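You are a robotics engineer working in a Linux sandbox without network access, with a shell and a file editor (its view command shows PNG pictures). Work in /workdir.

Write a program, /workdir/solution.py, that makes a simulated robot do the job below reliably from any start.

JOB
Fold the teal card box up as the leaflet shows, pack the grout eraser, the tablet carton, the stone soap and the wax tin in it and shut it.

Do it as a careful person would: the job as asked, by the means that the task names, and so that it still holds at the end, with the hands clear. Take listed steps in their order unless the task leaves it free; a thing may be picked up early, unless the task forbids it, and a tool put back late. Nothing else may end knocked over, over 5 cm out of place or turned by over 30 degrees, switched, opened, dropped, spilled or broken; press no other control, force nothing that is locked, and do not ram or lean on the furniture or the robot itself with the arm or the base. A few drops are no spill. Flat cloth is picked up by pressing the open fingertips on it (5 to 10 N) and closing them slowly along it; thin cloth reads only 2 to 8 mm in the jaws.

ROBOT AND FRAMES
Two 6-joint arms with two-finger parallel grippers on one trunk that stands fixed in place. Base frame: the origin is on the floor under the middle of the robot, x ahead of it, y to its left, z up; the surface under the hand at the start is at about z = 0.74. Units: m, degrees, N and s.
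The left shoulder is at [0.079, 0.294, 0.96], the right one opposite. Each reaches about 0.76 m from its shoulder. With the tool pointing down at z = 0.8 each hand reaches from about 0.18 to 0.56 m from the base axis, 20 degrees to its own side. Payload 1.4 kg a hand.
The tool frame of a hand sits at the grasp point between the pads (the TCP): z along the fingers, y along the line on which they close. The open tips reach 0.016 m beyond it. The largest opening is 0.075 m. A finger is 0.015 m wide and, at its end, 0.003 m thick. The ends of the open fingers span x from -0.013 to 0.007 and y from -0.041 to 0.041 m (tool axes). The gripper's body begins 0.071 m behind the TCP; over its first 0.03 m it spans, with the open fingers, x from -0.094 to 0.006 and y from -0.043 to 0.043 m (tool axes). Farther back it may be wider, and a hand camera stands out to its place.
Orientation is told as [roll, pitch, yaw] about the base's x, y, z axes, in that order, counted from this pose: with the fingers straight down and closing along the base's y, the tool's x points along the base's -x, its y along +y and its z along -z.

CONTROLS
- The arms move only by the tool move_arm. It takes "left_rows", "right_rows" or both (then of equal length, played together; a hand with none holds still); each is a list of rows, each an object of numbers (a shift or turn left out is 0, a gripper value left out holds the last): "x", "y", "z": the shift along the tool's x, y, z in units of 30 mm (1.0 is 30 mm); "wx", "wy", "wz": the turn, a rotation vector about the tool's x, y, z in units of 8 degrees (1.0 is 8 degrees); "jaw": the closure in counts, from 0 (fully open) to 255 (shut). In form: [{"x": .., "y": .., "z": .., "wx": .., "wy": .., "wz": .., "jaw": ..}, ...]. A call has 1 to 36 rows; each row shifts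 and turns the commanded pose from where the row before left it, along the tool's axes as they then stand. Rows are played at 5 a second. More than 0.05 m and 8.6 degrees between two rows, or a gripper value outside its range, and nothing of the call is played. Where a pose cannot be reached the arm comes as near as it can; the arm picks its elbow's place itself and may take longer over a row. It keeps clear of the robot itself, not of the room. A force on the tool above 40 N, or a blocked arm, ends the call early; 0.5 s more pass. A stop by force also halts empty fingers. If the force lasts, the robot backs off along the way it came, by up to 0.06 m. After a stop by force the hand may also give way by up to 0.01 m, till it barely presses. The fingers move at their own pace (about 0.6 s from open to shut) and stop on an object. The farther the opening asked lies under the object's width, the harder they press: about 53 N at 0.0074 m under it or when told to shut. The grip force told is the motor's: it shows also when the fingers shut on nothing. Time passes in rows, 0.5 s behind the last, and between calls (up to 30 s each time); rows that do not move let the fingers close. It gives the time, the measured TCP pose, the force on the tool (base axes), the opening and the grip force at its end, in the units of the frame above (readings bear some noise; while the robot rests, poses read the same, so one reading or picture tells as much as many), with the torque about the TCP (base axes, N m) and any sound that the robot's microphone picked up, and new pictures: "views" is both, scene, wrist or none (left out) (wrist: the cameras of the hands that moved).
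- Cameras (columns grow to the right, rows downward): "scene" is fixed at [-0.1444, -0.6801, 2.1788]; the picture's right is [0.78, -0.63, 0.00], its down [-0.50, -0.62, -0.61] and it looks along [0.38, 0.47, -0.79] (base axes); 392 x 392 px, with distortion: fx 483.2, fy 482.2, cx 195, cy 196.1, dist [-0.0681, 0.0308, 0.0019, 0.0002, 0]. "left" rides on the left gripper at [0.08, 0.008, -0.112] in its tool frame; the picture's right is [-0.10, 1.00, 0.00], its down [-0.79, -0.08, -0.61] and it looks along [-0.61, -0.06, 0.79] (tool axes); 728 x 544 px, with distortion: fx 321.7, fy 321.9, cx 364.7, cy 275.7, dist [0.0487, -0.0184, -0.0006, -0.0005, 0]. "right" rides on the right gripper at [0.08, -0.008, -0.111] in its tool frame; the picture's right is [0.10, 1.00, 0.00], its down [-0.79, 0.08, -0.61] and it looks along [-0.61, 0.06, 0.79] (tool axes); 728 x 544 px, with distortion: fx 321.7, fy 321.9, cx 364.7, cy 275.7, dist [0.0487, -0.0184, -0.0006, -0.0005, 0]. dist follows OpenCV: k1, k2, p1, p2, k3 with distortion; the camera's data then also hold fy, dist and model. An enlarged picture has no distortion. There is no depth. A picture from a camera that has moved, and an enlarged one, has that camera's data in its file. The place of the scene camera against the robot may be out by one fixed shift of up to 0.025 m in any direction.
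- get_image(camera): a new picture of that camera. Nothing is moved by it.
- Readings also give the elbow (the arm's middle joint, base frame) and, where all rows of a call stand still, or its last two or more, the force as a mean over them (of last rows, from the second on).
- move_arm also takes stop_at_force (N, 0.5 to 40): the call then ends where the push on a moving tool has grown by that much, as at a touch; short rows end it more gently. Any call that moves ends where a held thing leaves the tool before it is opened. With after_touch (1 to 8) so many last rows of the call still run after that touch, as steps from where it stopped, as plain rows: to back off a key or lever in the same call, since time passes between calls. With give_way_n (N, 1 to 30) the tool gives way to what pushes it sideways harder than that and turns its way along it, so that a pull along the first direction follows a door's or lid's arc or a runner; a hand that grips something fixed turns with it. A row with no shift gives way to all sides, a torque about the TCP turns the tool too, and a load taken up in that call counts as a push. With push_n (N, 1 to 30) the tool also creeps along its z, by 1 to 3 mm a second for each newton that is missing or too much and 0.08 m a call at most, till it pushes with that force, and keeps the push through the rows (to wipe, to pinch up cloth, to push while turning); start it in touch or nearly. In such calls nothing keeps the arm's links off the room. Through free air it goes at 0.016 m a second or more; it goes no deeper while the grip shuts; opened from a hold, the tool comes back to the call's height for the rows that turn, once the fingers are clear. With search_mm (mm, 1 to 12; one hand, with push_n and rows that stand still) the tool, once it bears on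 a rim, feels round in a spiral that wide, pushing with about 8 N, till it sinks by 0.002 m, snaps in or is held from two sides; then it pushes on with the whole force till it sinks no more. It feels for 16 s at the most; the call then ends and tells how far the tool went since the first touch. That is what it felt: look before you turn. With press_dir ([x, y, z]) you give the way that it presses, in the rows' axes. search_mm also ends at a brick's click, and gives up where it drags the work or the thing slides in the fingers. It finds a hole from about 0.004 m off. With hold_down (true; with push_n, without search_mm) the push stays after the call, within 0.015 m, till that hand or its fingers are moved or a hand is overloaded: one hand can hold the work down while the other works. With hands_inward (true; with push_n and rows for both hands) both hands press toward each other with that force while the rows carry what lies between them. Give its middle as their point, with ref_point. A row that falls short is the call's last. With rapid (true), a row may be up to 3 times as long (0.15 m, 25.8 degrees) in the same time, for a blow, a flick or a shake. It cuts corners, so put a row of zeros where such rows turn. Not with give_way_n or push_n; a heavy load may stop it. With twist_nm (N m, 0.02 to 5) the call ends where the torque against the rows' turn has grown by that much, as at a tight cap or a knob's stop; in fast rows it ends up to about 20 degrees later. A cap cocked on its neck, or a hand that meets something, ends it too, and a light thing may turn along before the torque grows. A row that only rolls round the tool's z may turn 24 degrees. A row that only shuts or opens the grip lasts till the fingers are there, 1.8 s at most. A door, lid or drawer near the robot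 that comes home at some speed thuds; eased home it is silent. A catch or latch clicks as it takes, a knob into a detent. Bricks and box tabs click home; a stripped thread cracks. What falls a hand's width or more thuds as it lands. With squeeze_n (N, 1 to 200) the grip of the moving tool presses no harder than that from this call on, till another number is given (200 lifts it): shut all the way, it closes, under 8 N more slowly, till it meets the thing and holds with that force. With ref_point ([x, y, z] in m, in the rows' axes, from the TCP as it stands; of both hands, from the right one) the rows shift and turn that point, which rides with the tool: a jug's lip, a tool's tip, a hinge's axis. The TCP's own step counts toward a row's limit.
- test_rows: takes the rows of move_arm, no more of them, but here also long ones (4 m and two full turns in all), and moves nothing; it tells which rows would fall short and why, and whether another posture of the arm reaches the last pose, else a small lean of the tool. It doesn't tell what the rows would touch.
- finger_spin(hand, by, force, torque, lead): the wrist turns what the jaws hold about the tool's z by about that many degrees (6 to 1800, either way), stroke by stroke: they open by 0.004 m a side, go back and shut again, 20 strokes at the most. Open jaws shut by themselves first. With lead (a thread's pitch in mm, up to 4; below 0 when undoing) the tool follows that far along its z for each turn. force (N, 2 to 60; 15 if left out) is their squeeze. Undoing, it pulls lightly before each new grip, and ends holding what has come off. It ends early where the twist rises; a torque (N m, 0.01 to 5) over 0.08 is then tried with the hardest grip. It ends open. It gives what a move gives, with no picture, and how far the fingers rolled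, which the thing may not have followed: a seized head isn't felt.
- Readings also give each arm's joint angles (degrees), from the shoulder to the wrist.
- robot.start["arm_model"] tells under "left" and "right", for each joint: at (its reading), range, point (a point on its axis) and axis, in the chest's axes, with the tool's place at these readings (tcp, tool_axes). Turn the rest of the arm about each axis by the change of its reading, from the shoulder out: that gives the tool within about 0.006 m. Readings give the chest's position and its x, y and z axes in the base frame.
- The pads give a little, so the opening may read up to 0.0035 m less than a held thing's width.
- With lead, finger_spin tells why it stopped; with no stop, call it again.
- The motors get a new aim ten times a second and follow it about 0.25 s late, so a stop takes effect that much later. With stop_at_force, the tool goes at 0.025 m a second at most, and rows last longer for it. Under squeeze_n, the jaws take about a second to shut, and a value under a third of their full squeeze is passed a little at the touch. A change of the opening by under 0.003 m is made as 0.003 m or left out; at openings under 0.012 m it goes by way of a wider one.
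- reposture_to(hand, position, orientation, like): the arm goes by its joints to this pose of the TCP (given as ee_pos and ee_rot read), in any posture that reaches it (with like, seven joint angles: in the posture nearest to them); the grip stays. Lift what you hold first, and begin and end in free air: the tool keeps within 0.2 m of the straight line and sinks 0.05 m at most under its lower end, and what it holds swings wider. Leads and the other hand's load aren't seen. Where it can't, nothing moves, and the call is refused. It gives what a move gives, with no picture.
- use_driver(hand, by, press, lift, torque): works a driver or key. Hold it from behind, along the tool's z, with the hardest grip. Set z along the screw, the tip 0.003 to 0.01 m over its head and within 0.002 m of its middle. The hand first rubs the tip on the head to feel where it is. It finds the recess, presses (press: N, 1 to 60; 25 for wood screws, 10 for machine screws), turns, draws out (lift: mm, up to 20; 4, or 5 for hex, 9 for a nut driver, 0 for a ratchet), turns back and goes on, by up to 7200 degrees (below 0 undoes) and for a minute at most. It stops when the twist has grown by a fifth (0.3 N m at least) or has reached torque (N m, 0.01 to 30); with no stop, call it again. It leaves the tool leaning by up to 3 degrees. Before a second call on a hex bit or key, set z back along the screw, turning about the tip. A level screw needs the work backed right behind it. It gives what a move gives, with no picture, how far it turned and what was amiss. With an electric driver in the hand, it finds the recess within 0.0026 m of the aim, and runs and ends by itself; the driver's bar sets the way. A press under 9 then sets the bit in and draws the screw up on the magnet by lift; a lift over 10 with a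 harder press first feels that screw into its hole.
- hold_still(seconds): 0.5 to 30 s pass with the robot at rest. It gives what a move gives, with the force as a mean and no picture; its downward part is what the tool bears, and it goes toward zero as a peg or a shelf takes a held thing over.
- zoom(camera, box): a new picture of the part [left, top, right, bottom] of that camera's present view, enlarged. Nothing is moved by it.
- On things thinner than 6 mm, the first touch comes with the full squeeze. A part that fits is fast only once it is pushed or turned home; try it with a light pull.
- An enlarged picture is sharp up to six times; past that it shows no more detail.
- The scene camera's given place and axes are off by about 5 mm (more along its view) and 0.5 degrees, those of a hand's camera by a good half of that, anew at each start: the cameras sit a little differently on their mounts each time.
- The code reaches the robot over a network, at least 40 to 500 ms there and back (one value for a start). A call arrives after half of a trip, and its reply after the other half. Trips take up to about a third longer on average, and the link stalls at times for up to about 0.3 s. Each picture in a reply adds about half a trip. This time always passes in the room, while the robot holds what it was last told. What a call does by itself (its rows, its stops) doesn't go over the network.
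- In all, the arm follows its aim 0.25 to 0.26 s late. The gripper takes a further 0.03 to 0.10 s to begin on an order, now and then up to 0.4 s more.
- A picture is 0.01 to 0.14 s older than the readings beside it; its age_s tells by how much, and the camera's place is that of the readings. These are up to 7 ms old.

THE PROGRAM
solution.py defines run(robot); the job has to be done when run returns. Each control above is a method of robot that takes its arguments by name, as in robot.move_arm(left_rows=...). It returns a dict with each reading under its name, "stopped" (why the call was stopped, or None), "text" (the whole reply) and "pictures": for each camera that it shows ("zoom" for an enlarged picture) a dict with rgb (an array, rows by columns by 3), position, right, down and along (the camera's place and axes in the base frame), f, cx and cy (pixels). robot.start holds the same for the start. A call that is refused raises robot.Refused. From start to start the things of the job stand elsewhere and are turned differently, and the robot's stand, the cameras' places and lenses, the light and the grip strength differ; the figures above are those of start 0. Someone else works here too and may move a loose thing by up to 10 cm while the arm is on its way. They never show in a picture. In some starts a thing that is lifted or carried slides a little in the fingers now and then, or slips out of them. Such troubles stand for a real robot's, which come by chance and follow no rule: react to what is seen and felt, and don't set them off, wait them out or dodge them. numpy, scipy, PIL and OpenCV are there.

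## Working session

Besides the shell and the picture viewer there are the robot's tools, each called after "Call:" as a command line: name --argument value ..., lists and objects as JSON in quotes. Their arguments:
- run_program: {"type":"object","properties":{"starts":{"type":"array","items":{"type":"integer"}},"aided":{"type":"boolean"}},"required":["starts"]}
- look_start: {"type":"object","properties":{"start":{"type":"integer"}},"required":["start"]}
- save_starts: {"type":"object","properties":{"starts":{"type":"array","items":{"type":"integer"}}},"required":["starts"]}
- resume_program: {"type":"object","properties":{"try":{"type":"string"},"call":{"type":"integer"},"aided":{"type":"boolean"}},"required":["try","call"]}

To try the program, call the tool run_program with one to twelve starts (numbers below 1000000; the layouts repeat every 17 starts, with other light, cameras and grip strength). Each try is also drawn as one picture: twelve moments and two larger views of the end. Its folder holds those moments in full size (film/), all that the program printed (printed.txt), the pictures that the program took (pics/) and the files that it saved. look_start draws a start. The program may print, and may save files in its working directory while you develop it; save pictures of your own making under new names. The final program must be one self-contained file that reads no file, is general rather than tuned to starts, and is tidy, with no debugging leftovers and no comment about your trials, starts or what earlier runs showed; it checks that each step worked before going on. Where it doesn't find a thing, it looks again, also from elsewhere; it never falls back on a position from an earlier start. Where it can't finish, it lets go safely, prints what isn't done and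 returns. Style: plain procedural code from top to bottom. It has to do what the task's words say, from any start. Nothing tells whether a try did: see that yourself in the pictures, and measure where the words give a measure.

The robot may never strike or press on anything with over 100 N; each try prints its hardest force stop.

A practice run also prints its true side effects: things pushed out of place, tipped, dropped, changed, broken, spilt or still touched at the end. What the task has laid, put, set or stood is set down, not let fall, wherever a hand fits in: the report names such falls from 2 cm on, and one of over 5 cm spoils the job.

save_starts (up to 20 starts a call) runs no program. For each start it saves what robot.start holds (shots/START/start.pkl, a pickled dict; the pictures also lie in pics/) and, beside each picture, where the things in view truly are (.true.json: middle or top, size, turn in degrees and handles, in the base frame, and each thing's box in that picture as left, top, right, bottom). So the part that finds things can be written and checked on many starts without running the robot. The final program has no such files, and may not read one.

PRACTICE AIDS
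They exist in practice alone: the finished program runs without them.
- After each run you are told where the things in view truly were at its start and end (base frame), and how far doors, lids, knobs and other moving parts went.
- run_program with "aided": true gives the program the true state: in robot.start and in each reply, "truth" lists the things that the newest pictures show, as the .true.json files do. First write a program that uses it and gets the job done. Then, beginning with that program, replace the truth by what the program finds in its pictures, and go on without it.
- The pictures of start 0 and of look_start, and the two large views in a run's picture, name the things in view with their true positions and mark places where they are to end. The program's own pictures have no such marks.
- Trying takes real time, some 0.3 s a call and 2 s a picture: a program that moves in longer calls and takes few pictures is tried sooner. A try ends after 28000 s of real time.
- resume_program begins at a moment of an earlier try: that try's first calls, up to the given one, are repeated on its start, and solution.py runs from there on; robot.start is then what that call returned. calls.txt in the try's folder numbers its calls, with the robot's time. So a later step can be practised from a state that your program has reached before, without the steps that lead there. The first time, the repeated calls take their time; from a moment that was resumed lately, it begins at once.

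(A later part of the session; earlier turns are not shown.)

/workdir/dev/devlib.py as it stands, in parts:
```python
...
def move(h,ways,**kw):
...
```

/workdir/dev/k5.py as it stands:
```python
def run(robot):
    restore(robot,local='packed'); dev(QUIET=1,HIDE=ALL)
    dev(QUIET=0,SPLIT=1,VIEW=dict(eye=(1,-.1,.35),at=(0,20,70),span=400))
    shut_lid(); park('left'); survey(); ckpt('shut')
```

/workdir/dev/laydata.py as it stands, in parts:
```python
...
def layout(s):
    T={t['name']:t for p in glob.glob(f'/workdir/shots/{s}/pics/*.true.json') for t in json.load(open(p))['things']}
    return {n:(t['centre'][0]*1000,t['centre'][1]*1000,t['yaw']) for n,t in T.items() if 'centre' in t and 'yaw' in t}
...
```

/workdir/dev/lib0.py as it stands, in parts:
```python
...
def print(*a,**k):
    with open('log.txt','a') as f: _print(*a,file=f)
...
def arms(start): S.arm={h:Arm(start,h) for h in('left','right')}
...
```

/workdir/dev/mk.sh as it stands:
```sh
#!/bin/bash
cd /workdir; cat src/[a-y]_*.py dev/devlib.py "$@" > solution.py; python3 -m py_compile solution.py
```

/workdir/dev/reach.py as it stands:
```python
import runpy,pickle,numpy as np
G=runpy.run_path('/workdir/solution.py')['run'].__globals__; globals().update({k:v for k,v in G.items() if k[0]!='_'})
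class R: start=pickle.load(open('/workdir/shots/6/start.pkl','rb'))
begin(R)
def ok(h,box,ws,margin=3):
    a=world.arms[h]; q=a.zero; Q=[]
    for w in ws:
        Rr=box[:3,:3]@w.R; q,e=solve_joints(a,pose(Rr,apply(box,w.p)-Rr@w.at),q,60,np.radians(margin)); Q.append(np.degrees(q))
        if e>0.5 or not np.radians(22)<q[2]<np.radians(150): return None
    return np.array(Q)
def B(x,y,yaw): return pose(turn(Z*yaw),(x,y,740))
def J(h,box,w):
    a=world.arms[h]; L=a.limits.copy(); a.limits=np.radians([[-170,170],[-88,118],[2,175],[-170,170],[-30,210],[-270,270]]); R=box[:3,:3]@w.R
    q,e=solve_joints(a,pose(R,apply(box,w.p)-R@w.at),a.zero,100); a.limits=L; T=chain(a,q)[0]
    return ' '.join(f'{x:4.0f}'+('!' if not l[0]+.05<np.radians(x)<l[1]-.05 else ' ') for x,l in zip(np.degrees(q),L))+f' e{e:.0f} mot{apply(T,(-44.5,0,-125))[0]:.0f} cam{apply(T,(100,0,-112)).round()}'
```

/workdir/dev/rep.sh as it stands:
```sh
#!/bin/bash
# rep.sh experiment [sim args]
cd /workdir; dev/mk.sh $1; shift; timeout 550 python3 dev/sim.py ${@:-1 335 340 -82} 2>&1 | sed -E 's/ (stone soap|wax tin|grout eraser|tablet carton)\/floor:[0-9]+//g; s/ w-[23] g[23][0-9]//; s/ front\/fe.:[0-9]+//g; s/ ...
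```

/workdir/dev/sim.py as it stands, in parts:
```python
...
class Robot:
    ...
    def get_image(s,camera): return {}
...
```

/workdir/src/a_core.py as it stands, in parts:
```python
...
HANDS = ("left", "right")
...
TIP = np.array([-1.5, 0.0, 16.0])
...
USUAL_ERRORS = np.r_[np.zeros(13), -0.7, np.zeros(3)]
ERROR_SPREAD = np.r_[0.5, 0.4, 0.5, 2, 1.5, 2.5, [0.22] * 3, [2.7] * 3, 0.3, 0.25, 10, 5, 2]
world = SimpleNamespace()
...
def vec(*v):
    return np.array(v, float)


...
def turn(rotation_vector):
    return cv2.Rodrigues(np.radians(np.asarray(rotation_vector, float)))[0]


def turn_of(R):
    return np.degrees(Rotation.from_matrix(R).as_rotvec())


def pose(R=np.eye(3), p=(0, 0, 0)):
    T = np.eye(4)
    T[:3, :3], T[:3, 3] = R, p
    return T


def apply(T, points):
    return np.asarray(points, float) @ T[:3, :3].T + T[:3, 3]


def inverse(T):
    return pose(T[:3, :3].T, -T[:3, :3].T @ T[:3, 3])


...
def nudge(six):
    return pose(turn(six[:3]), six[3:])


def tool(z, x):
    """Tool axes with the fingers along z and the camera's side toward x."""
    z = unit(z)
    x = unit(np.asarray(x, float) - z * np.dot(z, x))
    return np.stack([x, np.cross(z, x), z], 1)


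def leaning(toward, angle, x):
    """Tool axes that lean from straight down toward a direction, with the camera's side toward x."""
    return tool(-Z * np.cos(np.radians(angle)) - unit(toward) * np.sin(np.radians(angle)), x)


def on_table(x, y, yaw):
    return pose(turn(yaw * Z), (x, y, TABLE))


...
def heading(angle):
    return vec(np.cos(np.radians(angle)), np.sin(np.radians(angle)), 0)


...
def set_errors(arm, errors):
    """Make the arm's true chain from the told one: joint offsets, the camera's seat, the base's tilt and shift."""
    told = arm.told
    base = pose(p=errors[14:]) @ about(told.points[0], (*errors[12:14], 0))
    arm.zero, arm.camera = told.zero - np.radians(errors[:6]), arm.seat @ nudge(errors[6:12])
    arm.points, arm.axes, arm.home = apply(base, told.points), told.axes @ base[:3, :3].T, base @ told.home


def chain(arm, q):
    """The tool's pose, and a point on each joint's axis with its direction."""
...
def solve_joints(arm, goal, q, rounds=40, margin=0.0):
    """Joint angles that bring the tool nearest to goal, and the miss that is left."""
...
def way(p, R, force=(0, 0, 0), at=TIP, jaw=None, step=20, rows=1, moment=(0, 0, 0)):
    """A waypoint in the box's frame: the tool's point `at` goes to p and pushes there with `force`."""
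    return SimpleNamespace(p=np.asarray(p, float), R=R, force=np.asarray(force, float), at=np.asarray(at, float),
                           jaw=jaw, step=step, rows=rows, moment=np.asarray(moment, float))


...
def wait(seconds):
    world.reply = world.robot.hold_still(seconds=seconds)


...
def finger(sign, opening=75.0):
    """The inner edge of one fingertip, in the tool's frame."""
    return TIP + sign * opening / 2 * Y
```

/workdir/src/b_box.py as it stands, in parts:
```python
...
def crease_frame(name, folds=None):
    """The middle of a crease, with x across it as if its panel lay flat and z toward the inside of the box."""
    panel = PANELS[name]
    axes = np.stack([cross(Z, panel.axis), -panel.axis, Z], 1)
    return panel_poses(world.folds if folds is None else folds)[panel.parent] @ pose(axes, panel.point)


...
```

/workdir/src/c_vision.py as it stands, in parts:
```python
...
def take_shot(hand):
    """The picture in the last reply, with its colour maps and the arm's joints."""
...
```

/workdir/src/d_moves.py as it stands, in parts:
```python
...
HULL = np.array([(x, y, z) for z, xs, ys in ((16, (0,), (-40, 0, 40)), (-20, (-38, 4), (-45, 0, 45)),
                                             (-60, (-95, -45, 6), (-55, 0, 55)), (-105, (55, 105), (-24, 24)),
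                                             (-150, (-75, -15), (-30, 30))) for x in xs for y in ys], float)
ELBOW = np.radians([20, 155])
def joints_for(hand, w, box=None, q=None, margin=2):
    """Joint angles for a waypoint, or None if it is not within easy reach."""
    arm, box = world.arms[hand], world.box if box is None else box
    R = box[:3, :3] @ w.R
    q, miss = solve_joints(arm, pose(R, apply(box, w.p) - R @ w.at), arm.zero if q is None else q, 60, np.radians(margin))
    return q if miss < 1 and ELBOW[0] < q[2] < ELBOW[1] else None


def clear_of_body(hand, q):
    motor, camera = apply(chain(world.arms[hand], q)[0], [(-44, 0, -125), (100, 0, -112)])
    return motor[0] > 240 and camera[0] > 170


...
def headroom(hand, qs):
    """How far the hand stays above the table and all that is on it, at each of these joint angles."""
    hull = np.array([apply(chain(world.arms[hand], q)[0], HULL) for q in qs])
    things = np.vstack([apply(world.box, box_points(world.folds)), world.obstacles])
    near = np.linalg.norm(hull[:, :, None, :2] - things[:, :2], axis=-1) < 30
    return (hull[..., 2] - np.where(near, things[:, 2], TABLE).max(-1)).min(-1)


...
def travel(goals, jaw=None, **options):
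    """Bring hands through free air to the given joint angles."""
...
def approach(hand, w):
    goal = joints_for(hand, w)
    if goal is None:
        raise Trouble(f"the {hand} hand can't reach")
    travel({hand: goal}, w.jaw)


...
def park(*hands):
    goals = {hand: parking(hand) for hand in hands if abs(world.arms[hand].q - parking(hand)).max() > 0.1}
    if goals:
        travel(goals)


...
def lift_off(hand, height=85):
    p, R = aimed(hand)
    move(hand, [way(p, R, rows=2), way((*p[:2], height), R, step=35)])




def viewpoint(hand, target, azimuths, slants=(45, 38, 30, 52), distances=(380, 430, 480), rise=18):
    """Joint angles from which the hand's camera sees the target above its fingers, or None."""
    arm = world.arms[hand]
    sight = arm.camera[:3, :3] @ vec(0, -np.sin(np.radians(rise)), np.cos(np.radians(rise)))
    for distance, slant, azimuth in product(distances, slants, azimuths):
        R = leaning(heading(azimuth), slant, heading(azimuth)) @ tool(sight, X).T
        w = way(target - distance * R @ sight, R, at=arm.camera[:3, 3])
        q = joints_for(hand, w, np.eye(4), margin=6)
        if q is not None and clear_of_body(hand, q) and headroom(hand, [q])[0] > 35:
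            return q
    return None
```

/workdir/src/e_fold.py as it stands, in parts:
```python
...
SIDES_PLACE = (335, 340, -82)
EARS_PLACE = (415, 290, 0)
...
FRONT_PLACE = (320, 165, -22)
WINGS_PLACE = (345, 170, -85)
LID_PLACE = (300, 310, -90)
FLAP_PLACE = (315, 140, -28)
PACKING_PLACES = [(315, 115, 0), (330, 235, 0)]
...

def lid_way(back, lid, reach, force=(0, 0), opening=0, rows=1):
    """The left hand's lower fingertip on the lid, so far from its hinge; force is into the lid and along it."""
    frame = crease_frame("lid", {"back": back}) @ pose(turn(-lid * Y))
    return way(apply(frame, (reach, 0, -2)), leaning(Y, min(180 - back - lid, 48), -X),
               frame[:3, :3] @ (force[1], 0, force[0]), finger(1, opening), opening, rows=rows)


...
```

```bash
cd /workdir; python3 - <<'E'
s=open('src/e_fold.py').read()
i=s.index('def lid_way'); 
s=s[:i]+'''def lid_way(back, lid, reach, push=0, press=0, opening=0, rows=1):
    """The left hand's lower fingertip on the lid, so far from its hinge, pushing forward and pressing down."""
    frame = crease_frame("lid", {"back": back}) @ pose(turn(-lid * Y))
    return way(apply(frame, (reach, 0, -2)), leaning(Y, min(180 - back - lid, 48), -X), (0, -push, -press),
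               finger(1, opening), opening, rows=rows)


def front_way(y, z, force=0, rows=1):
    return way((0, y, z), leaning(-Y, 50, -X), force * Y, jaw=0, rows=rows)


def shut_lid():
    """The left pushes the back upright, spreads its fingers on the lid and rolls it shut; the right stops the box
    and tucks the flap in."""
    approach("right", front_way(-100, 75))
    move("right", [front_way(-85, 38), front_way(-70, 38, 2)])
    start = lid_way(world.folds["back"] - 6, world.folds["lid"], 100)
    approach("left", way(start.p + (0, 55, 25), start.R, jaw=0))
    move("left", [way(start.p + (0, 45, 0), start.R), start, lid_way(52, 12, 80, 2, 0), lid_way(58, 14, 48, 2.5, 1),
                  lid_way(68, 10, 14, 4.5, 2.5), lid_way(80, 11, 12, 6, 3), lid_way(91, 13, 12, 7, 4, rows=2)])
    move("left", [lid_way(91, lid, 12, 6, 7, opening) for lid, opening in ((25, 15), (36, 30), (41, 45), (42, 60))]
         + [lid_way(91, 55, 12, 5.5, 8, 60), lid_way(90, 68, 12, 4, 10, 60), lid_way(90, 73, 12, 2.5, 11, 60)])
    move("right", [front_way(-90, 38), front_way(-85, 57), front_way(-55, 57, 2, rows=4)])
    move("left", [lid_way(90, 77, 12, 2.5, 11, 60, rows=2)])
    move("right", [front_way(-85, 60), front_way(-100, 90)])
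    move("left", [lid_way(90, 91, 12, 1.5, 14, 60, rows=4)])
    wait(20)
    lift_off("left", 120)
'''
open('src/e_fold.py','w').write(s)
E
dev/rep.sh dev/k5.py | tail -n +5
```

```text
192 shut_lid l [0 131 108] e[0 -3 1] r[0 0 0] F[2 1 -3] | box -0,4,-0 back:54 wing-:91 lid:13 flap:93 wing+:91 | r.f+/front:2 l.f-/lid:2 l.f+/lid:2
193 shut_lid l [0 107 85] e[0 -1 0] r[0 0 0] F[1 3 4] | box -0,3,0 back:60 wing-:91 lid:15 flap:93 wing+:91 | l.f+/lid:9 r.f+/front:3
194 shut_lid l [0 88 57] e[0 0 0] r[0 0 0] F[1 6 6] | box 0,1,0 back:69 wing-:91 lid:10 flap:93 wing+:91 | l.f+/lid:14 r.f+/front:8
195 shut_lid l [0 76 58] e[1 0 -1] r[0 0 0] F[3 5 -2] | box 0,0,0 back:81 wing-:91 lid:10 flap:93 wing+:91 | l.f+/lid:7 r.f+/front:5
196 shut_lid l [0 65 59] e[1 1 -2] r[0 0 0] F[3 6 0] | box 0,0,0 back:91 wing-:91 lid:13 flap:93 wing+:91 | l.f+/lid:11 r.f+/front:5 back/be+:2 back/be-:2
197 shut_lid l [0 62 59] e[2 12 -12] r[4 -1 0] F[3 9 0] w15 g2 | box 1,-2,0 back:91 wing-:91 lid:17 flap:93 wing+:91 | l.f+/lid:9 r.f+/front:6 back/be+:3 back/be-:3 l.f-/lid:13
198 shut_lid l [0 60 58] e[3 22 -19] r[6 -2 0] F[3 11 -2] w29 g4 | box 2,-4,0 z1 t1 back:91 wing-:91 lid:21 flap:93 wing+:91 | l.f-/lid:15 r.f+/front:9 back/be+:5 back/be-:6
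199 shut_lid l [0 59 57] e[4 27 -19] r[7 -2 0] F[2 14 0] w44 g4 | box 2,-5,0 z6 t5 back:91 wing-:91 lid:29 flap:93 wing+:91 | l.f-/lid:20 r.f+/front:14 back/be+:9 back/be-:9
200 shut_lid l [0 59 57] e[5 24 -12] r[5 -2 1] F[2 15 4] w59 g4 | box 4,-7,0 z16 t14 back:91 be-:97 wing-:91 lid:37 flap:93 be+:97 wing+:91 | l.f-/lid:21 r.f+/front:24 back/be+:11 back/be-:11
201 shut_lid l [0 57 55] e[-1 0 -5] r[1 0 -1] F[-1 4 1] w60 g1 | box 1,-6,1 back:91 wing-:91 lid:56 flap:93 wing+:91 | l.f-/lid:21 r.f+/front:20 back/be+:11 back/be-:12
202 shut_lid l [0 56 53] e[-1 0 -3] r[0 0 -1] F[-2 6 11] w60 g1 | box 1,-6,1 back:91 wing-:91 lid:67 flap:93 wing+:91 | l.f-/lid:4 r.f+/front:7 back/be+:3 back/be-:3 l.f+/lid:13
203 shut_lid l [0 56 52] e[-1 0 -3] r[0 0 0] F[-2 5 13] w60 g1 | box 2,-6,1 back:91 wing-:91 lid:72 flap:93 wing+:91 | l.f+/lid:16 l.f-/lid:10 r.f+/front:7 back/be+:2 back/be-:2 top/flap:3
204 shut_lid r [0 -90 38] e[1 -2 -1] r[0 0 0] F[3 3 -4] | box 2,-7,1 back:91 wing-:91 lid:72 flap:93 wing+:91 | l.f-/lid:12 r.f+/front:7 top/flap:4 back/be+:3 back/be-:4 l.f+/lid:18
205 shut_lid r [0 -85 57] e[1 2 3] r[0 0 0] F[-1 -1 -1] | box 2,-8,1 back:91 wing-:91 lid:72 flap:93 wing+:91 | l.f-/lid:15 l.f+/lid:20 top/flap:6 back/be+:3 back/be-:3
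206 shut_lid r [0 -55 57] e[-1 -3 -1] r[0 0 0] F[-3 -9 5] | box 2,-8,1 back:86 wing-:92 lid:78 flap:108 wing+:91 | l.f+/lid:15 l.f-/lid:5 back/be+:2 back/be-:3 r.f+/flap:5 wing+/be+:3 wing-/be-:2 hh56
207 shut_lid l [0 55 52] e[-1 0 -2] r[0 0 0] F[-2 5 13] w60 g1 | box 2,-8,1 back:87 wing-:91 lid:80 flap:105 wing+:91 | l.f+/lid:16 l.f-/lid:7 r.f+/flap:5 wing+/be+:1 wing-/be-:1 hh56
208 shut_lid r [0 -85 60] e[1 -1 0] r[0 0 0] F[3 4 -4] | box 2,-9,1 back:90 wing-:91 lid:76 flap:97 wing+:91 | l.f+/lid:27 l.f-/lid:6 r.f+/flap:4 wing+/be+:1 wing-/be-:1 inner/flap:2 hh60
209 shut_lid r [0 -100 90] e[1 0 2] r[0 0 0] F[3 4 -3] | box 2,-9,1 back:90 wing-:91 lid:76 flap:97 wing+:91 | l.f+/lid:10 l.f-/lid:4 inner/flap:1
210 shut_lid l [0 54 49] e[-1 -5 0] r[-1 0 0] F[-2 3 17] w60 g1 | box 2,-10,1 back:91 wing-:91 lid:89 flap:93 wing+:91 | l.f+/lid:46 l.f-/lid:6 inner/flap:2 back/be+:2 back/be-:2
212 lift_off l [0 24 48] e[-1 -4 1] r[-1 0 0] F[-1 0 3] w60 g0 | box 2,-10,1 back:89 wing-:91 lid:90 flap:93 wing+:91 | l.f+/lid:12 l.f-/lid:5 back/be+:2 back/be-:2
213 lift_off l [0 24 120] e[2 3 1] r[1 -1 0] F[0 1 -3] w60 g0 | box 3,-53,0 back:60 wing-:91 lid:58 flap:93 wing+:91 | l.f-/lid:5 wing+/be+:3 wing-/be-:2
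  SURVEY [319.  61.] 1 box 0,0,0 back:54 wing-:91 lid:53 flap:93 wing+:91 t 516.5
CKPT shut 214 t 516.5 real 10
 sim 517 s real 11 s
```

```bash
cd /workdir; python3 - <<'E'
s=open('src/e_fold.py').read()
i=s.index('def lid_way'); 
s=s[:i]+'''def lid_way(back, lid, reach, push=0, press=0, rows=1):
    """The left hand's shut fingertips on the lid, so far from its hinge, pushing forward and pressing down."""
    frame = crease_frame("lid", {"back": back}) @ pose(turn(-lid * Y))
    return way(apply(frame, (reach, 0, -2)), leaning(Y, np.clip(190 - back - lid, 20, 48), -X), (0, -push, -press),
               jaw=0, rows=rows)


def front_way(y, z, push=0, press=0, rows=1):
    return way((0, y, z), leaning(-Y, 50, -X), (0, push, -press), jaw=0, rows=rows)


def shut_lid():
    """The left pushes the back upright and the lid over; the right stops the box and then tucks the flap in."""
    approach("right", front_way(-100, 75))
    move("right", [front_way(-85, 38), front_way(-70, 38, 3)])
    start = lid_way(world.folds["back"] - 6, world.folds["lid"], 100)
    approach("left", way(start.p + (0, 55, 25), start.R, jaw=0))
    move("left", [way(start.p + (0, 45, 0), start.R), start, lid_way(52, 12, 80, 2, 0), lid_way(56, 12, 50, 2.5, 1),
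                  lid_way(62, 12, 30, 3.5, 2), lid_way(77, 16, 30, 5, 2.5), lid_way(91, 21, 30, 6.5, 3, rows=2)])
    move("left", [lid_way(91, 40, 30, 6, 5, rows=2), lid_way(91, 58, 30, 5.5, 8, rows=2), lid_way(90, 75, 30, 3.5, 12, rows=3)])
    move("right", [front_way(-90, 38), front_way(-85, 57), front_way(-55, 57, 2, rows=4)])
    move("left", [lid_way(90, 80, 30, 3, 13, rows=2)])
    move("right", [front_way(-85, 60), front_way(-85, 100), front_way(-35, 95), front_way(-35, 48, press=6, rows=4)])
    lift_off("left", 120)
    park("left")
    wait(20)
    lift_off("right", 120)
'''
open('src/e_fold.py','w').write(s)
E
dev/rep.sh dev/k5.py | tail -n +5
```

```text
192 shut_lid l [0 131 108] e[0 -3 1] r[0 0 0] F[2 1 -3] | box -0,7,-0 back:55 wing-:91 lid:14 flap:93 wing+:91 | r.f+/front:2 l.f-/lid:2 l.f+/lid:1
193 shut_lid l [0 113 85] e[-1 -1 0] r[0 0 0] F[1 3 4] | box -0,6,0 back:59 wing-:91 lid:14 flap:93 wing+:91 | l.f+/lid:10 r.f+/front:4
194 shut_lid l [0 98 70] e[1 0 0] r[0 0 0] F[1 5 5] | box -0,4,0 back:65 wing-:91 lid:14 flap:93 wing+:91 | l.f+/lid:12 r.f+/front:5
195 shut_lid l [0 77 76] e[1 0 -4] r[0 0 0] F[3 3 -3] | box -0,4,0 back:80 wing-:91 lid:18 flap:93 wing+:91 | l.f+/lid:7 r.f+/front:5
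196 shut_lid l [0 56 75] e[1 2 -4] r[1 0 0] F[3 5 -2] | box 0,4,0 z1 t1 back:91 wing-:91 lid:28 flap:93 wing+:91 | l.f+/lid:8 r.f+/front:5 back/be+:2 back/be-:2
197 shut_lid l [0 48 71] e[2 4 -5] r[1 -1 0] F[2 7 7] | box 0,2,0 back:91 wing-:91 lid:44 flap:93 wing+:91 | l.f+/lid:8 r.f+/front:9 back/be+:2 back/be-:3 l.f-/lid:8
198 shut_lid l [0 41 64] e[2 5 -4] r[2 0 0] F[3 5 3] | box 0,2,0 back:91 wing-:91 lid:63 flap:93 wing+:91 | l.f+/lid:1 l.f-/lid:13 r.f+/front:6 back/be+:3 back/be-:3
199 shut_lid l [0 38 57] e[2 5 0] r[1 0 0] F[0 5 10] | box 1,1,0 back:91 wing-:91 lid:72 flap:93 wing+:91 | l.f-/lid:19 r.f+/front:7 back/be+:3 back/be-:4 top/flap:2
200 shut_lid r [0 -90 38] e[1 -2 -1] r[0 0 0] F[3 3 -4] | box 1,-0,0 back:91 wing-:91 lid:72 flap:93 wing+:91 | l.f-/lid:21 r.f+/front:7 back/be+:3 back/be-:3 top/flap:1
201 shut_lid r [0 -85 57] e[1 2 3] r[0 0 0] F[-1 -1 -1] | box 1,-1,0 back:91 wing-:91 lid:71 flap:93 wing+:91 | l.f-/lid:19 back/be+:2 back/be-:2
202 shut_lid r [0 -55 57] e[0 -1 -1] r[0 0 0] F[-3 -7 4] | box 1,-2,-0 back:88 wing-:91 lid:75 flap:102 wing+:91 | l.f-/lid:18 back/be+:2 back/be-:2 r.f+/flap:3
203 shut_lid l [0 37 54] e[3 2 2] r[0 -1 0] F[-1 5 16] | box 1,-2,-0 back:89 wing-:91 lid:75 flap:103 wing+:91 | l.f-/lid:14 r.f+/flap:3 l.f+/lid:2
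204 shut_lid r [0 -85 60] e[1 -1 0] r[0 0 0] F[3 4 -4] | box 1,-3,-0 back:90 wing-:91 lid:75 flap:97 wing+:91 | l.f+/lid:2 l.f-/lid:24 r.f+/flap:3 inner/flap:3
205 shut_lid r [0 -85 100] e[2 0 3] r[0 0 0] F[0 0 -2] | box 1,-4,-0 back:90 wing-:91 lid:76 flap:96 wing+:91 | l.f-/lid:23 inner/flap:2
206 shut_lid r [0 -35 95] e[-1 1 1] r[0 0 0] F[-3 -4 4] | box 2,-5,-0 back:90 wing-:91 lid:77 flap:96 wing+:91 | l.f-/lid:23 inner/flap:2
207 shut_lid r [0 -35 48] e[-3 -5 -5] r[-1 1 -1] F[0 -2 9] | box 2,-6,-0 back:89 wing-:91 lid:94 flap:91 wing+:91 | l.f-/lid:23 inner/flap:3 r.f-/lid:9 grout eraser/flap:1 lid/be+:8 lid/be-:7 floor/flap:6
208 lift_off l [0 37 54] e[0 1 -5] r[1 1 0] F[0 -1 -4] | box 2,-5,-0 back:89 wing-:91 lid:95 flap:91 wing+:91 | r.f-/lid:9 floor/flap:6 lid/be+:4 lid/be-:4 l.f-/lid:12
209 lift_off l [0 37 120] e[3 0 2] r[0 -1 0] F[0 -1 -2] | box 2,-5,-0 back:88 wing-:91 lid:95 flap:91 wing+:91 | r.f-/lid:9 floor/flap:4 lid/be+:3 lid/be-:3
212 lift_off r [0 -35 48] e[-2 -3 -3] r[0 1 0] F[0 -2 2] | box 2,-5,-0 back:88 wing-:91 lid:95 flap:93 wing+:91 | r.f-/lid:10 floor/flap:5 lid/be+:3 lid/be-:3 wing+/be+:3 wing-/be-:2
213 lift_off r [0 -35 120] e[0 2 4] r[0 0 0] F[-1 0 -1] | box 2,-8,-0 back:53 wing-:91 lid:57 flap:93 wing+:91 | r.f-/lid:5 wing+/be+:4 wing-/be-:3
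  SURVEY [318. 106.] 0 box 0,0,0 back:53 wing-:91 lid:57 flap:93 wing+:91 t 516.6
CKPT shut 213 t 516.6 real 16
 sim 517 s real 16 s
```

```bash
cd /workdir; cat > /tmp/r1.py <<'E'
exec(open('/workdir/dev/reach.py').read())
import time
for place in [SIDES_PLACE,EARS_PLACE,FRONT_PLACE,WINGS_PLACE,LID_PLACE,FLAP_PLACE,PACKING_PLACES[0],(477,55,54),(511,164,-72),(367,-4,-111)]:
  world.box=on_table(*place); c=apply(world.box,(0,45,15))
  for h in HANDS:
    a=world.arms[h]; row=[]
    for dist in (300,380):
     for slant in (20,35,45):
      okk=[az for az in range(0,360,20) if viewpoint(h,c,[az],[slant],[dist]) is not None]
      row.append(f"d{dist}s{slant}:"+','.join(str(z if z<=180 else z-360) for z in okk))
    print(place,h[0],' '.join(row))
E
time python3 /tmp/r1.py; ls runs/033_start0/pics | head -30
```

```text
(335, 340, -82) l d300s20:80,100,120,140,160,180,-160,-140,-120,-100,-80,-60 d300s35:100,120,140,160,180,-160,-140,-120,-100,-80 d300s45:100,120,140,-140,-120,-100 d380s20:80,100,120,140,160,180,-160 d380s35:100,120,140,-140,-120,-100 d380s45:120,-120,-100
(335, 340, -82) r d300s20: d300s35: d300s45: d380s20: d380s35: d380s45:
(415, 290, 0) l d300s20:80,100,120,140,160,180,-160,-140,-120,-100,-80,-60 d300s35:100,120,140,160,180,-160,-140,-120,-100,-80 d300s45:100,120,140,160,180,-160,-140,-120,-100 d380s20:80,100,120,140,160 d380s35:100,120,140,160,180,-160,-140,-120 d380s45:120,140,-140,-120
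(415, 290, 0) r d300s20: d300s35: d300s45: d380s20: d380s35: d380s45:
(320, 165, -22) l d300s20:60,80,100,120,140,160,180,-160,-140,-120,-100 d300s35:80,100,120,140,-140,-120,-100 d300s45:80,100,120,-120 d380s20:60,80,100,120,140,160,180,-160,-140 d380s35:80,100,120,-120 d380s45:100,120
(320, 165, -22) r d300s20: d300s35:-120,-100 d300s45:-120,-100,-80,-60 d380s20: d380s35:-120,-100 d380s45:-120,-100,-80
(345, 170, -85) l d300s20:60,80,100,120,140,160,180,-160,-140,-120,-100 d300s35:60,80,100,120,140,160,180,-160,-140,-120,-100 d300s45:80,100,120,140,160,-160,-140,-120 d380s20:60,80,100,120,140 d380s35:80,100,120,140,-140 d380s45:80,100,120,-140
(345, 170, -85) r d300s20: d300s35:-120,-100 d300s45:-160,-140,-120,-100,-80 d380s20: d380s35:-120 d380s45:-120,-100,-80
(300, 310, -90) l d300s20:80,100,120,140,160,180,-160,-140,-120,-100,-80 d300s35:100,120,140,-140,-120,-100,-80 d300s45:100,120,-140,-120,-100 d380s20:80,100,120,140,160,180,-160,-140,-120 d380s35:100,120,-120,-100 d380s45:120,-120
(300, 310, -90) r d300s20: d300s35: d300s45: d380s20: d380s35: d380s45:-120,-100
(315, 140, -28) l d300s20:60,80,100,120,140,160,180,-160,-140,-120,-100 d300s35:60,80,100,120,140,-140,-120 d300s45:80,100,120,-120 d380s20:60,80,100,120,140,160,180,-160 d380s35:80,100,120 d380s45:100,120
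(315, 140, -28) r d300s20: d300s35:-140,-120,-100,-80 d300s45:-120,-100,-80,-60 d380s20: d380s35:-120,-100 d380s45:-120,-100,-80
(315, 115, 0) l d300s20:40,60,80,100,120,140,160,180,-160,-140,-120,-100 d300s35:60,80,100,120,-140,-120 d300s45:80,100,120 d380s20:60,80,100,120,140,160,-160 d380s35:80,100,120 d380s45:80,100
(315, 115, 0) r d300s20: d300s35:-120,-100,-80,-60 d300s45:-120,-100,-80,-60 d380s20: d380s35:-120,-100,-80 d380s45:-100,-80,-60
(477, 55, 54) l d300s20:40,60,80,100,120,140,160,-120,-100 d300s35:60,80,100,120,140,160,180,-160,-140 d300s45:60,80,100,120,140,160,180,-160,-140 d380s20: d380s35:80,100,120,140,160,180,-160 d380s45:80,100,120,140,-160
(477, 55, 54) r d300s20: d300s35:-160,-140,-120,-100,-80 d300s45:180,-160,-140,-120,-100,-80 d380s20: d380s35:-160,-140,-120,-100 d380s45:-140,-120,-100,-80
(511, 164, -72) l d300s20: d300s35:100,120,140,160,180,-160,-140 d300s45:100,120,140,160,180,-160,-140 d380s20: d380s35:120,140,160,180,-160 d380s45:120,140,160,180,-160,-140
(511, 164, -72) r d300s20: d300s35: d300s45: d380s20: d380s35: d380s45:-140
(367, -4, -111) l d300s20:40,60 d300s35:60,80,100,120,140,160,180,-160 d300s45:60,80,100,120,140,160,180,-160 d380s20: d380s35:80,100,120,140,160,180 d380s45:80,100,120,140
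(367, -4, -111) r d300s20:-120,-100,-80,-60,-40 d300s35:140,160,180,-160,-140,-120,-100,-80,-60 d300s45:140,160,180,-160,-140,-120,-100,-80,-60 d380s20: d380s35:180,-160,-140,-120,-100,-80 d380s45:-140,-120,-100,-80
000_left.json
000_left.png
000_right.json
000_right.png
000_scene.json
000_scene.png
002_left.json
002_left.png
003_left.json
003_left.png
005_left.json
005_left.png
006_left.json
006_left.png
007_left.json
007_left.png
009_left.json
009_left.png
010_left.json
010_left.png
013_right.json
013_right.png
014_right.json
014_right.png
016_right.json
016_right.png
017_right.json
017_right.png
018_right.json
018_right.png
real	0m18.219s
user	0m17.927s
sys	0m0.068s
```

```bash
cd /workdir; cat dev/j1.py dev/i4.py dev/i3.py | cut -c1-220; cat dev/laydata.py; cat runs/033_start0/log.txt | cut -c1-200 | tail -32
```

```text
import re
def run(robot):
    dev_begin(robot); world.box=tbox(); park('left','right'); r=robot
    def rows(h,poses):
        T=world.arms[h].command; out=[]
        for G in poses:
            c=inverse(T)@G; out.append(dict(zip(("x","y","z","wx","wy","wz"),map(float,np.r_[c[:3,3]/30,turn_of(c[:3,:3])/8])))); T=G
        return out
    first=True
    for h,R,tag,ys in (('left',tool(-Z,-X),'cam back',(0,100,200,300,400,500)),('left',tool(-Z,Y),'cam left',(100,200,300,400)),('right',leaning(-X-Y,45,X-Y),'lean45',(100,30,-50))):
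        for y in ys:
            s=''
            for z in (760,800,860):
                t=r.test_rows(**{h+'_rows':rows(h,[pose(R,(400,y,z))]+[pose(R,(x,y,z)) for x in range(340,139,-20)])})['text']
                if first: log(t); first=False
                m=re.search(r'row (\d+): ([^;]*); short by ([\d.]+)',t)
                s+=f' | z{z} '+(f'x{380-20*int(m[1])+float(m[3])*1000:.0f} {m[2][-22:]}' if m else t[:60])
            log(tag,y,s)
    pic('scene')
def shove(by, hand='left'):
    spot=vec(-np.sign(by)*139,-85,0); home=shoulderward(hand,pose(p=spot)); R=leaning(home,12,home); ways=[]; last=spot
    for a in np.linspace(0,by+2.5*np.sign(by),8)[1:]:
        T=about(vec(0,120,0),a*Z); ways.append(way(apply(T,spot),T[:3,:3]@R,2*unit(apply(T,spot)-last)-3*Z,step=14)); last=apply(T,spot)
    approach(hand,way(spot+45*Z,R,jaw=0))
    move(hand,[way(spot+6*Z,R),way(spot,R,-3*Z,rows=2)]+ways+[way(last,ways[-1].R,rows=2),way(last+45*Z,ways[-1].R)])
def slide2(goal):
    for _ in range(9):
        yaw=yaw_of(world.box); a=np.clip(goal[2]-yaw,-45,45)*(abs(goal[2]-yaw)>7)
        place=on_table(*goal[:2],yaw+a)@about(vec(0,120,0),-a*Z)
        if np.linalg.norm(place[:2,3]-world.box[:2,3])>(30 if a else 20): drag((shoulderward("left") * (45, 30, 0))[:2], [place], 10)
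        elif a: log('shove',a); shove(a)
        else: return
        survey()
def run(robot):
    restore(robot); survey()
    safe(slide2 if which() in (13,8,0) else slide_blank,SIDES_PLACE); ckpt('slid')
    V={7:dict(),13:dict(pace=3,squeeze=16),0:dict(back=20),3:dict(squeeze=8,press=16),10:dict(squeeze=18,press=26),8:dict(back=16,pace=7)}[which()]; log(V)
    for name in ('side+','side-'):
        for _ in range(2):
            if world.folds[name]>13: break
            dev(SPLIT=3*(name=='side+')); safe(pry,'left',name,45,**V); dev(SPLIT=0); survey()
        if world.folds[name]>11: safe(fold_side,'left',name); survey()
    ckpt('sides')
import os
def twist(spot,w,press,by,centre,step=10,h='left',x=-X):
    survey(); R=tool(-Z,x); spot=vec(*spot,CARD); c=vec(*centre,0); ways=[]
    for t in np.linspace(0,by,int(abs(by)/5)+1):
        T=about(c,Z*t); d=cross(Z*np.sign(by),apply(T,spot)-c); d=unit(d*(1,1,0)+1e-9*X)*0.5*press*min(1,np.linalg.norm(d[:2])/60)
        ways.append(way(apply(T,spot),T[:3,:3]@R,d-press*Z,step=step,moment=Z*np.sign(by)*press*15))
    approach(h,way(spot+50*Z,R,jaw=w)); dev(QUIET=True)
    move(h,[way(spot+6*Z,R),way(spot,R,-press*Z,rows=2)]); move(h,ways); lift_off(h,50); dev(QUIET=False); log('TWIST',spot[:2],w,press,by,centre,'->',tstate())
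def run(robot):
    restore(robot)
    twist((100,172),70,10,-30,(0,0))
    twist((100,172),70,10,30,(100,172))
    twist((0,173),75,10,-30,(0,0))
    twist((0,0),75,10,30,(0,-200))
    twist((-110,-92),44,10,-30,(0,0))
    twist((-110,-92),44,10,30,(-110,-92))
import json,glob,numpy as np
def layout(s):
    T={t['name']:t for p in glob.glob(f'/workdir/shots/{s}/pics/*.true.json') for t in json.load(open(p))['things']}
    return {n:(t['centre'][0]*1000,t['centre'][1]*1000,t['yaw']) for n,t in T.items() if 'centre' in t and 'yaw' in t}
if __name__=='__main__':
  for s in range(7,17):
    L=layout(s); x,y,a=L.get('grey goods tray',(0,0,0)); c,sn=np.cos(np.radians(a)),np.sin(np.radians(a))
    C=sorted([(round(x+u*c-v*sn),round(y+u*sn+v*c)) for u in(-85,85) for v in(-110,110)],key=lambda p:-p[1])[:2]
    print(s,C,' '.join(f"{n.split()[1][:4]}({p[0]:.0f},{p[1]:.0f},{p[2]:.0f}|R{np.hypot(p[0]-60,p[1]+300):.0f})" for n,p in sorted(L.items()) if 'teal' not in n and 'tray' not in n and 'leaf' not in n))
CKPT slid 24 t 56.4 real 130
{'back': 20}
26 pry l [100 0 7] e[4 -1 0] r[0 0 0] F[0 0 2] w75 g0 | box 105,77,25 z1 t0  | 
31 pry l [100 0 1] e[8 0 1] r[0 -2 0] F[1 2 21] w22 g7 | box 102,77,25 z1 t0  | 
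32 pry l [108 0 3] e[-13 1 -1] r[-1 2 -1] F[-3 -1 17] w10 g0 | box 103,77,25 z1 t0  | 
33 pry l [108 0 3] e[-17 3 -5] r[1 3 -1] F[-1 0 18] w0 g41 | box 105,78,25 z1 t0  | 
34 pry l [108 0 3] e[-16 3 -8] r[1 3 -2] F[0 0 18] w0 g41 | box 105,78,25 z1 t0  | 
35 pry l [108 0 48] e[0 -1 -2] r[0 0 0] F[-2 1 0] w75 g0 | box 108,77,25 z1 t0  | 
  SURVEY [348. 277.] -101 box 0,0,0 z1 t0  t 75.5
37 pry l [100 0 7] e[-1 -2 -2] r[-1 0 0] F[0 1 1] w75 g0 | box 0,0,0 z1 t0  | 
41 pry l [100 0 1] e[2 -2 -1] r[0 0 0] F[1 0 17] w65 g8 | box 3,-0,0 z0 t0  | 
42 pry l [65 0 3] e[3 -2 -1] r[0 0 0] F[3 3 18] w64 g12 | box 3,-0,0 z0 t0 side+:19 | 
43 pry l [65 0 3] e[1 -2 -2] r[-1 0 0] F[1 -1 19] w59 g8 | box 3,-0,0 z0 t0 side+:40 | 
44 pry l [65 0 3] e[-4 -1 -10] r[0 1 -1] F[1 0 14] w34 g0 | box -6,1,-1 z0 t0 side+:26 | 
45 pry l [65 0 48] e[0 1 0] r[0 0 1] F[0 0 -2] w74 g0 | box -10,0,-1 z0 t0 side+:26 | 
  SURVEY [350. 287.] -102 box -0,0,-0 z0 t0 side+:26 t 94.9
47 fold_side l [144 0 3] e[-1 -2 1] r[-1 0 0] F[2 0 2] w35 g0 | box -0,0,-0 z0 t0 side+:26 | 
52 fold_side l [98 0 12] e[-2 2 5] r[0 1 0] F[-1 -1 0] w2 g53 | box -9,-1,-0 z1 t0 side+:40 | 
53 fold_side l [76 0 13] e[0 5 5] r[0 -1 1] F[-2 0 7] w2 g53 | box 4,2,1 z0 t0 side+:134 | 
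55 fold_side l [93 0 81] e[-1 2 2] r[0 0 0] F[0 -1 -3] w30 g0 | box 4,2,1 z0 t0 side+:80 | 
  SURVEY [351. 283.] -101 box 0,-0,0 z0 t0 side+:80 t 130.7
57 pry l [-100 0 7] e[3 -2 -2] r[-1 0 0] F[0 0 1] w73 g0 | box 0,-0,0 z0 t0 side+:80 | 
62 pry l [-100 0 1] e[-1 -4 -1] r[-1 0 0] F[-1 2 17] w62 g9 | box -1,-0,0 z0 t0 side+:80 | 
63 pry l [-68 0 3] e[1 -3 -5] r[-1 0 1] F[0 1 19] w47 g2 | box 5,1,1 z0 t0 side-:49 side+:79 | 
64 pry l [-68 0 48] e[1 2 0] r[0 0 0] F[1 -1 -2] w74 g0 | box 12,1,1 z0 t0 side-:24 side+:79 | 
  SURVEY [350. 271.] -100 box 0,0,0 z0 t0 side-:24 side+:79 t 148.5
66 fold_side l [-144 0 3] e[4 -3 1] r[0 0 0] F[-2 -1 2] w35 g0 | box 0,0,0 z0 t0 side-:24 side+:79 | 
71 fold_side l [-100 0 14] e[5 0 6] r[0 -1 1] F[-2 0 0] w2 g53 | box 12,-1,0 z1 t0 side-:40 side+:79 | 
72 fold_side l [-74 0 15] e[-1 4 6] r[0 1 0] F[0 -1 6] w2 g53 | box -5,2,0 z0 t0 side-:134 side+:79 | 
74 fold_side l [-93 0 81] e[1 2 1] r[0 0 0] F[0 1 -1] w30 g0 | box -5,2,0 z0 t0 side-:80 side+:79 | 
  SURVEY [353. 276.] -100 box 0,-0,0 z0 t0 side-:80 side+:79 t 183.9
CKPT sides 74 t 183.9 real 437
```

View /workdir/runs/033_start0/pics/014_right.png

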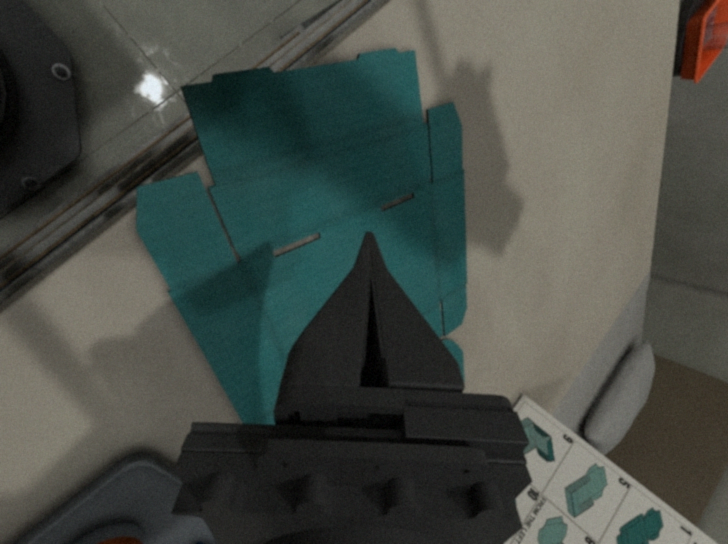

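```bash
cd /workdir; python3 - <<'E'
s=open('src/d_moves.py').read()
i=s.index('\n\n\n\ndef viewpoint')
s=s[:i]+'''

def viewpoint(hand, target, azimuth, slant, distance, rise=18):
    """Joint angles from which the hand's camera sees the target above its fingers, or None."""
    arm = world.arms[hand]
    sight = arm.camera[:3, :3] @ vec(0, -np.sin(np.radians(rise)), np.cos(np.radians(rise)))
    R = leaning(heading(azimuth), slant, heading(azimuth)) @ tool(sight, X).T
    q = joints_for(hand, way(target - distance * R @ sight, R, at=arm.camera[:3, 3]), np.eye(4), margin=6)
    return q if q is not None and clear_of_body(hand, q) and headroom(hand, [q])[0] > 35 else None


def first_viewpoint(hand, target, azimuths, slants=(40, 32, 48, 22, 55), distances=(310, 370, 430)):
    for distance, slant, azimuth in product(distances, slants, azimuths):
        q = viewpoint(hand, target, azimuth, slant, distance)
        if q is not None:
            return q
    return None


def spread_viewpoints(hand, target, count=7):
    """Viewpoints all round the target, in arm postures that differ as much as may be, in an order to visit them."""
    views = product(range(0, 360, 20), ((4, 250, 10), (22, 290, 18), (38, 240, 8), (45, 320, 18), (55, 420, 18)))
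    found = np.array([q for azimuth, view in views if (q := viewpoint(hand, target, azimuth, *view)) is not None])
    chosen = []
    while len(chosen) < min(count, len(found)):
        gaps = np.linalg.norm((found[:, None] - (chosen or [found.mean(0)])) * (1.5, 1.5, 1.5, 1, 1, 0.5), axis=2)
        chosen.append(found[gaps.min(1).argmax()])
    order = [world.arms[hand].q]
    while chosen:
        order.append(chosen.pop(np.argmin([abs(q - order[-1]).max() for q in chosen])))
    return order[1:]


def look(hand, q=None):
    if q is not None:
        travel({hand: q})
    world.reply = world.reply | world.robot.get_image(camera=hand)
    return take_shot(hand)
'''
open('src/d_moves.py','w').write(s)
E
dev/mk.sh dev/k5.py; cat > /tmp/r2.py <<'E'
exec(open('/workdir/dev/reach.py').read())
exec(open('/workdir/dev/laydata.py').read().split('if __name')[0])
import time
def old(h,n=7):
    rng=np.random.default_rng(1); a=world.arms[h]; Q=[]
    for _ in range(600):
        if len(Q)==n: break
        R=turn([*rng.uniform(-45,45,2),0])@tool(-Z,-heading(-110+220*len(Q)/(n-1)+rng.uniform(-20,20)+30*(h=='right'))); al=R@a.seat[:3,2]
        if al[2]>-0.6: continue
        p=apply(world.box,[rng.uniform(-60,60),rng.uniform(-60,130),0])-al*rng.uniform(200,330)-R@a.seat[:3,3]
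        q0=Q[-1] if Q else a.q; q,e=solve_joints(a,pose(R,p),a.zero,60,0.1)
        if e>0.1 or not ELBOW[0]<q[2]<ELBOW[1]: continue
        H=np.vstack([apply(chain(a,q0+(q-q0)*s)[0],HULL) for s in np.linspace(0,1,10)[1:]])
        if H[:,2].min()>790 and H[:,0].max()<590 and H[:,0].min()>150: Q.append(q)
    return Q
prior=np.r_[ERROR_SPREAD,ERROR_SPREAD,30,100,100]
def jac(f):
    f0=f(np.zeros(37)); return np.array([(f(np.eye(37)[i]*prior*1e-3)-f0)*1e3 for i in range(37)]).T
def seterr(x):
    for h,e in zip(HANDS,(x[:17],x[17:34])): set_errors(world.arms[h],USUAL_ERRORS+e)
def quality(V):
    box=world.box; seterr(np.zeros(37)); views=[(h,q,inverse(chain(world.arms[h],q)[0]@world.arms[h].camera)@box) for h in HANDS for q in V[h]]
    def f(x):
        seterr(x); B=box@nudge((0,0,*x[34:],0)); o=[]
        for h,q,v in views:
            e=inverse(chain(world.arms[h],q)[0]@world.arms[h].camera)@B@inverse(v); o.append(np.r_[turn_of(e[:3,:3])/.15,e[:3,3]/.7])
        return np.concatenate(o)
    Jm=jac(f); C=np.linalg.inv(Jm.T@Jm+np.eye(37)); seterr(np.zeros(37))
    vq=viewpoint('left',vec(330,170,750),120,40,310); out=[]
    for h,p,R in (('left',(335,260,745),tool(-Z,-X)),('left',(335,260,760),leaning(Y,45,-X)),('right',(320,100,760),leaning(-Y,30,-X)),('right',(340,60,760),tool(-Z,-Y))):
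        seterr(np.zeros(37)); q=joints_for(h,way(p,R),np.eye(4)); cam=chain(world.arms['left'],vq)[0]@world.arms['left'].camera; ray=cam[:3,:3].T@(vec(*p)-cam[:3,3])
        def g(x):
            seterr(x); c=chain(world.arms['left'],vq)[0]@world.arms['left'].camera; d=c[:3,:3]@ray; seen=c[:3,3]+d*(p[2]-c[2,3])/d[2]
            return apply(chain(world.arms[h],q)[0],TIP)-seen
        Gm=jac(g); out.append(np.sqrt(np.diag(Gm@C@Gm.T)).round(1))
    seterr(np.zeros(37)); return ' '.join(map(str,out))
for s in (0,3,6,10,13,14):
    world.box=on_table(*layout(s)['teal card box']); c=apply(world.box,(0,40,0)); t=time.time()
    V={h:spread_viewpoints(h,c) for h in HANDS}; t=time.time()-t
    print(s,'new',[len(v) for v in V.values()],quality(V),round(t,1)); V={h:old(h) for h in HANDS}; print(s,'old',[len(v) for v in V.values()],quality(V))
E
python3 /tmp/r2.py
```

```text
0 new [7, 7] [0.8 0.6 0.6] [0.9 0.8 0.7] [1.3 1.4 1.7] [1.2 1.4 1.8] 1.4
0 old [7, 7] [0.9 0.8 0.7] [1.  1.  0.9] [0.9 1.4 0.9] [1.  1.5 1. ]
3 new [7, 2] [0.8 0.6 0.7] [0.9 0.8 0.7] [2.6 2.6 2.2] [2.6 2.5 2.4] 1.4
3 old [7, 0] [1.1 0.7 0.9] [1.2 0.9 0.9] [16.3 10.4  6. ] [16.2 11.5  4.8]
6 new [7, 7] [0.8 0.5 0.7] [0.9 0.7 0.8] [0.8 1.  0.7] [0.9 1.1 0.7] 1.2
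6 old [7, 7] [0.9 0.9 0.8] [1.  1.3 0.8] [1.1 1.4 0.7] [1.2 1.5 0.8]
10 new [7, 4] [1.  0.7 1. ] [1.1 0.9 1.1] [1.6 1.9 2.2] [1.6 1.9 2.5] 1.5
10 old [7, 7] [0.9 1.  0.9] [1.  1.2 1.1] [1.  1.5 0.8] [1.1 1.7 0.9]
13 new [7, 7] [0.8 0.6 0.7] [0.9 0.7 0.7] [0.9 1.1 0.9] [0.8 1.1 0.9] 1.4
13 old [7, 7] [0.9 0.9 1. ] [1.  1.2 1.1] [1.  1.3 0.8] [1.  1.4 0.8]
14 new [7, 7] [0.8 0.6 0.7] [0.9 0.8 0.7] [0.9 1.1 1.1] [0.8 1.2 1.1] 1.3
14 old [7, 7] [0.9 0.8 0.9] [1.1 1.  0.9] [1.1 1.4 1. ] [1.1 1.5 1. ]
```

```bash
cd /workdir; python3 - <<'E'
s=open('src/d_moves.py').read()
s=s.replace('''    views = product(range(0, 360, 20), ((4, 250, 10), (22, 290, 18), (38, 240, 8), (45, 320, 18), (55, 420, 18)))
    found = np.array([q for azimuth, view in views if (q := viewpoint(hand, target, azimuth, *view)) is not None])''','''    views = product(range(0, 360, 20), (4, 24, 40, 54), (230, 320))
    found = np.array([q for view in views if (q := viewpoint(hand, target, *view, rise=12)) is not None])''')
open('src/d_moves.py','w').write(s)
E
dev/mk.sh dev/k5.py; sed -i 's/V={h:spread_viewpoints(h,c) for h in HANDS}/V={h:spread_viewpoints(h,apply(world.box,vec(0,40,0)+70*(h=="right")*shoulderward(h))) for h in HANDS}/; s/; V={h:old(h).*//; s/for s in (0,3,6,10,13,14)/for s in (0,1,3,6,10,13,15,16)/' /tmp/r2.py; python3 /tmp/r2.py
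```

```text
0 new [7, 7] [0.8 0.6 0.7] [0.9 0.8 0.7] [0.8 1.  0.9] [0.8 1.1 0.9] 2.3
1 new [7, 7] [0.8 0.6 0.7] [0.9 0.8 0.7] [1.  1.2 1.5] [1.  1.3 1.5] 2.4
3 new [7, 6] [0.7 0.6 0.7] [0.8 0.8 0.7] [1.7 1.7 2. ] [1.7 1.7 2.2] 2.3
6 new [7, 7] [0.9 0.6 0.8] [1.  0.8 0.9] [1.  1.2 0.7] [1.  1.3 0.8] 2.0
10 new [7, 7] [0.9 0.6 0.7] [1.  0.8 0.8] [1.  1.4 1.5] [1.  1.5 1.6] 2.6
13 new [7, 7] [0.8 0.6 0.7] [1.  0.8 0.8] [0.8 1.1 0.7] [0.9 1.2 0.7] 2.1
15 new [7, 7] [0.8 0.6 0.8] [0.9 0.8 0.8] [1.  1.4 1.5] [1.  1.5 1.6] 2.5
16 new [7, 7] [0.8 0.6 0.7] [0.9 0.8 0.7] [1.  1.3 1.4] [1.  1.4 1.5] 2.4
```

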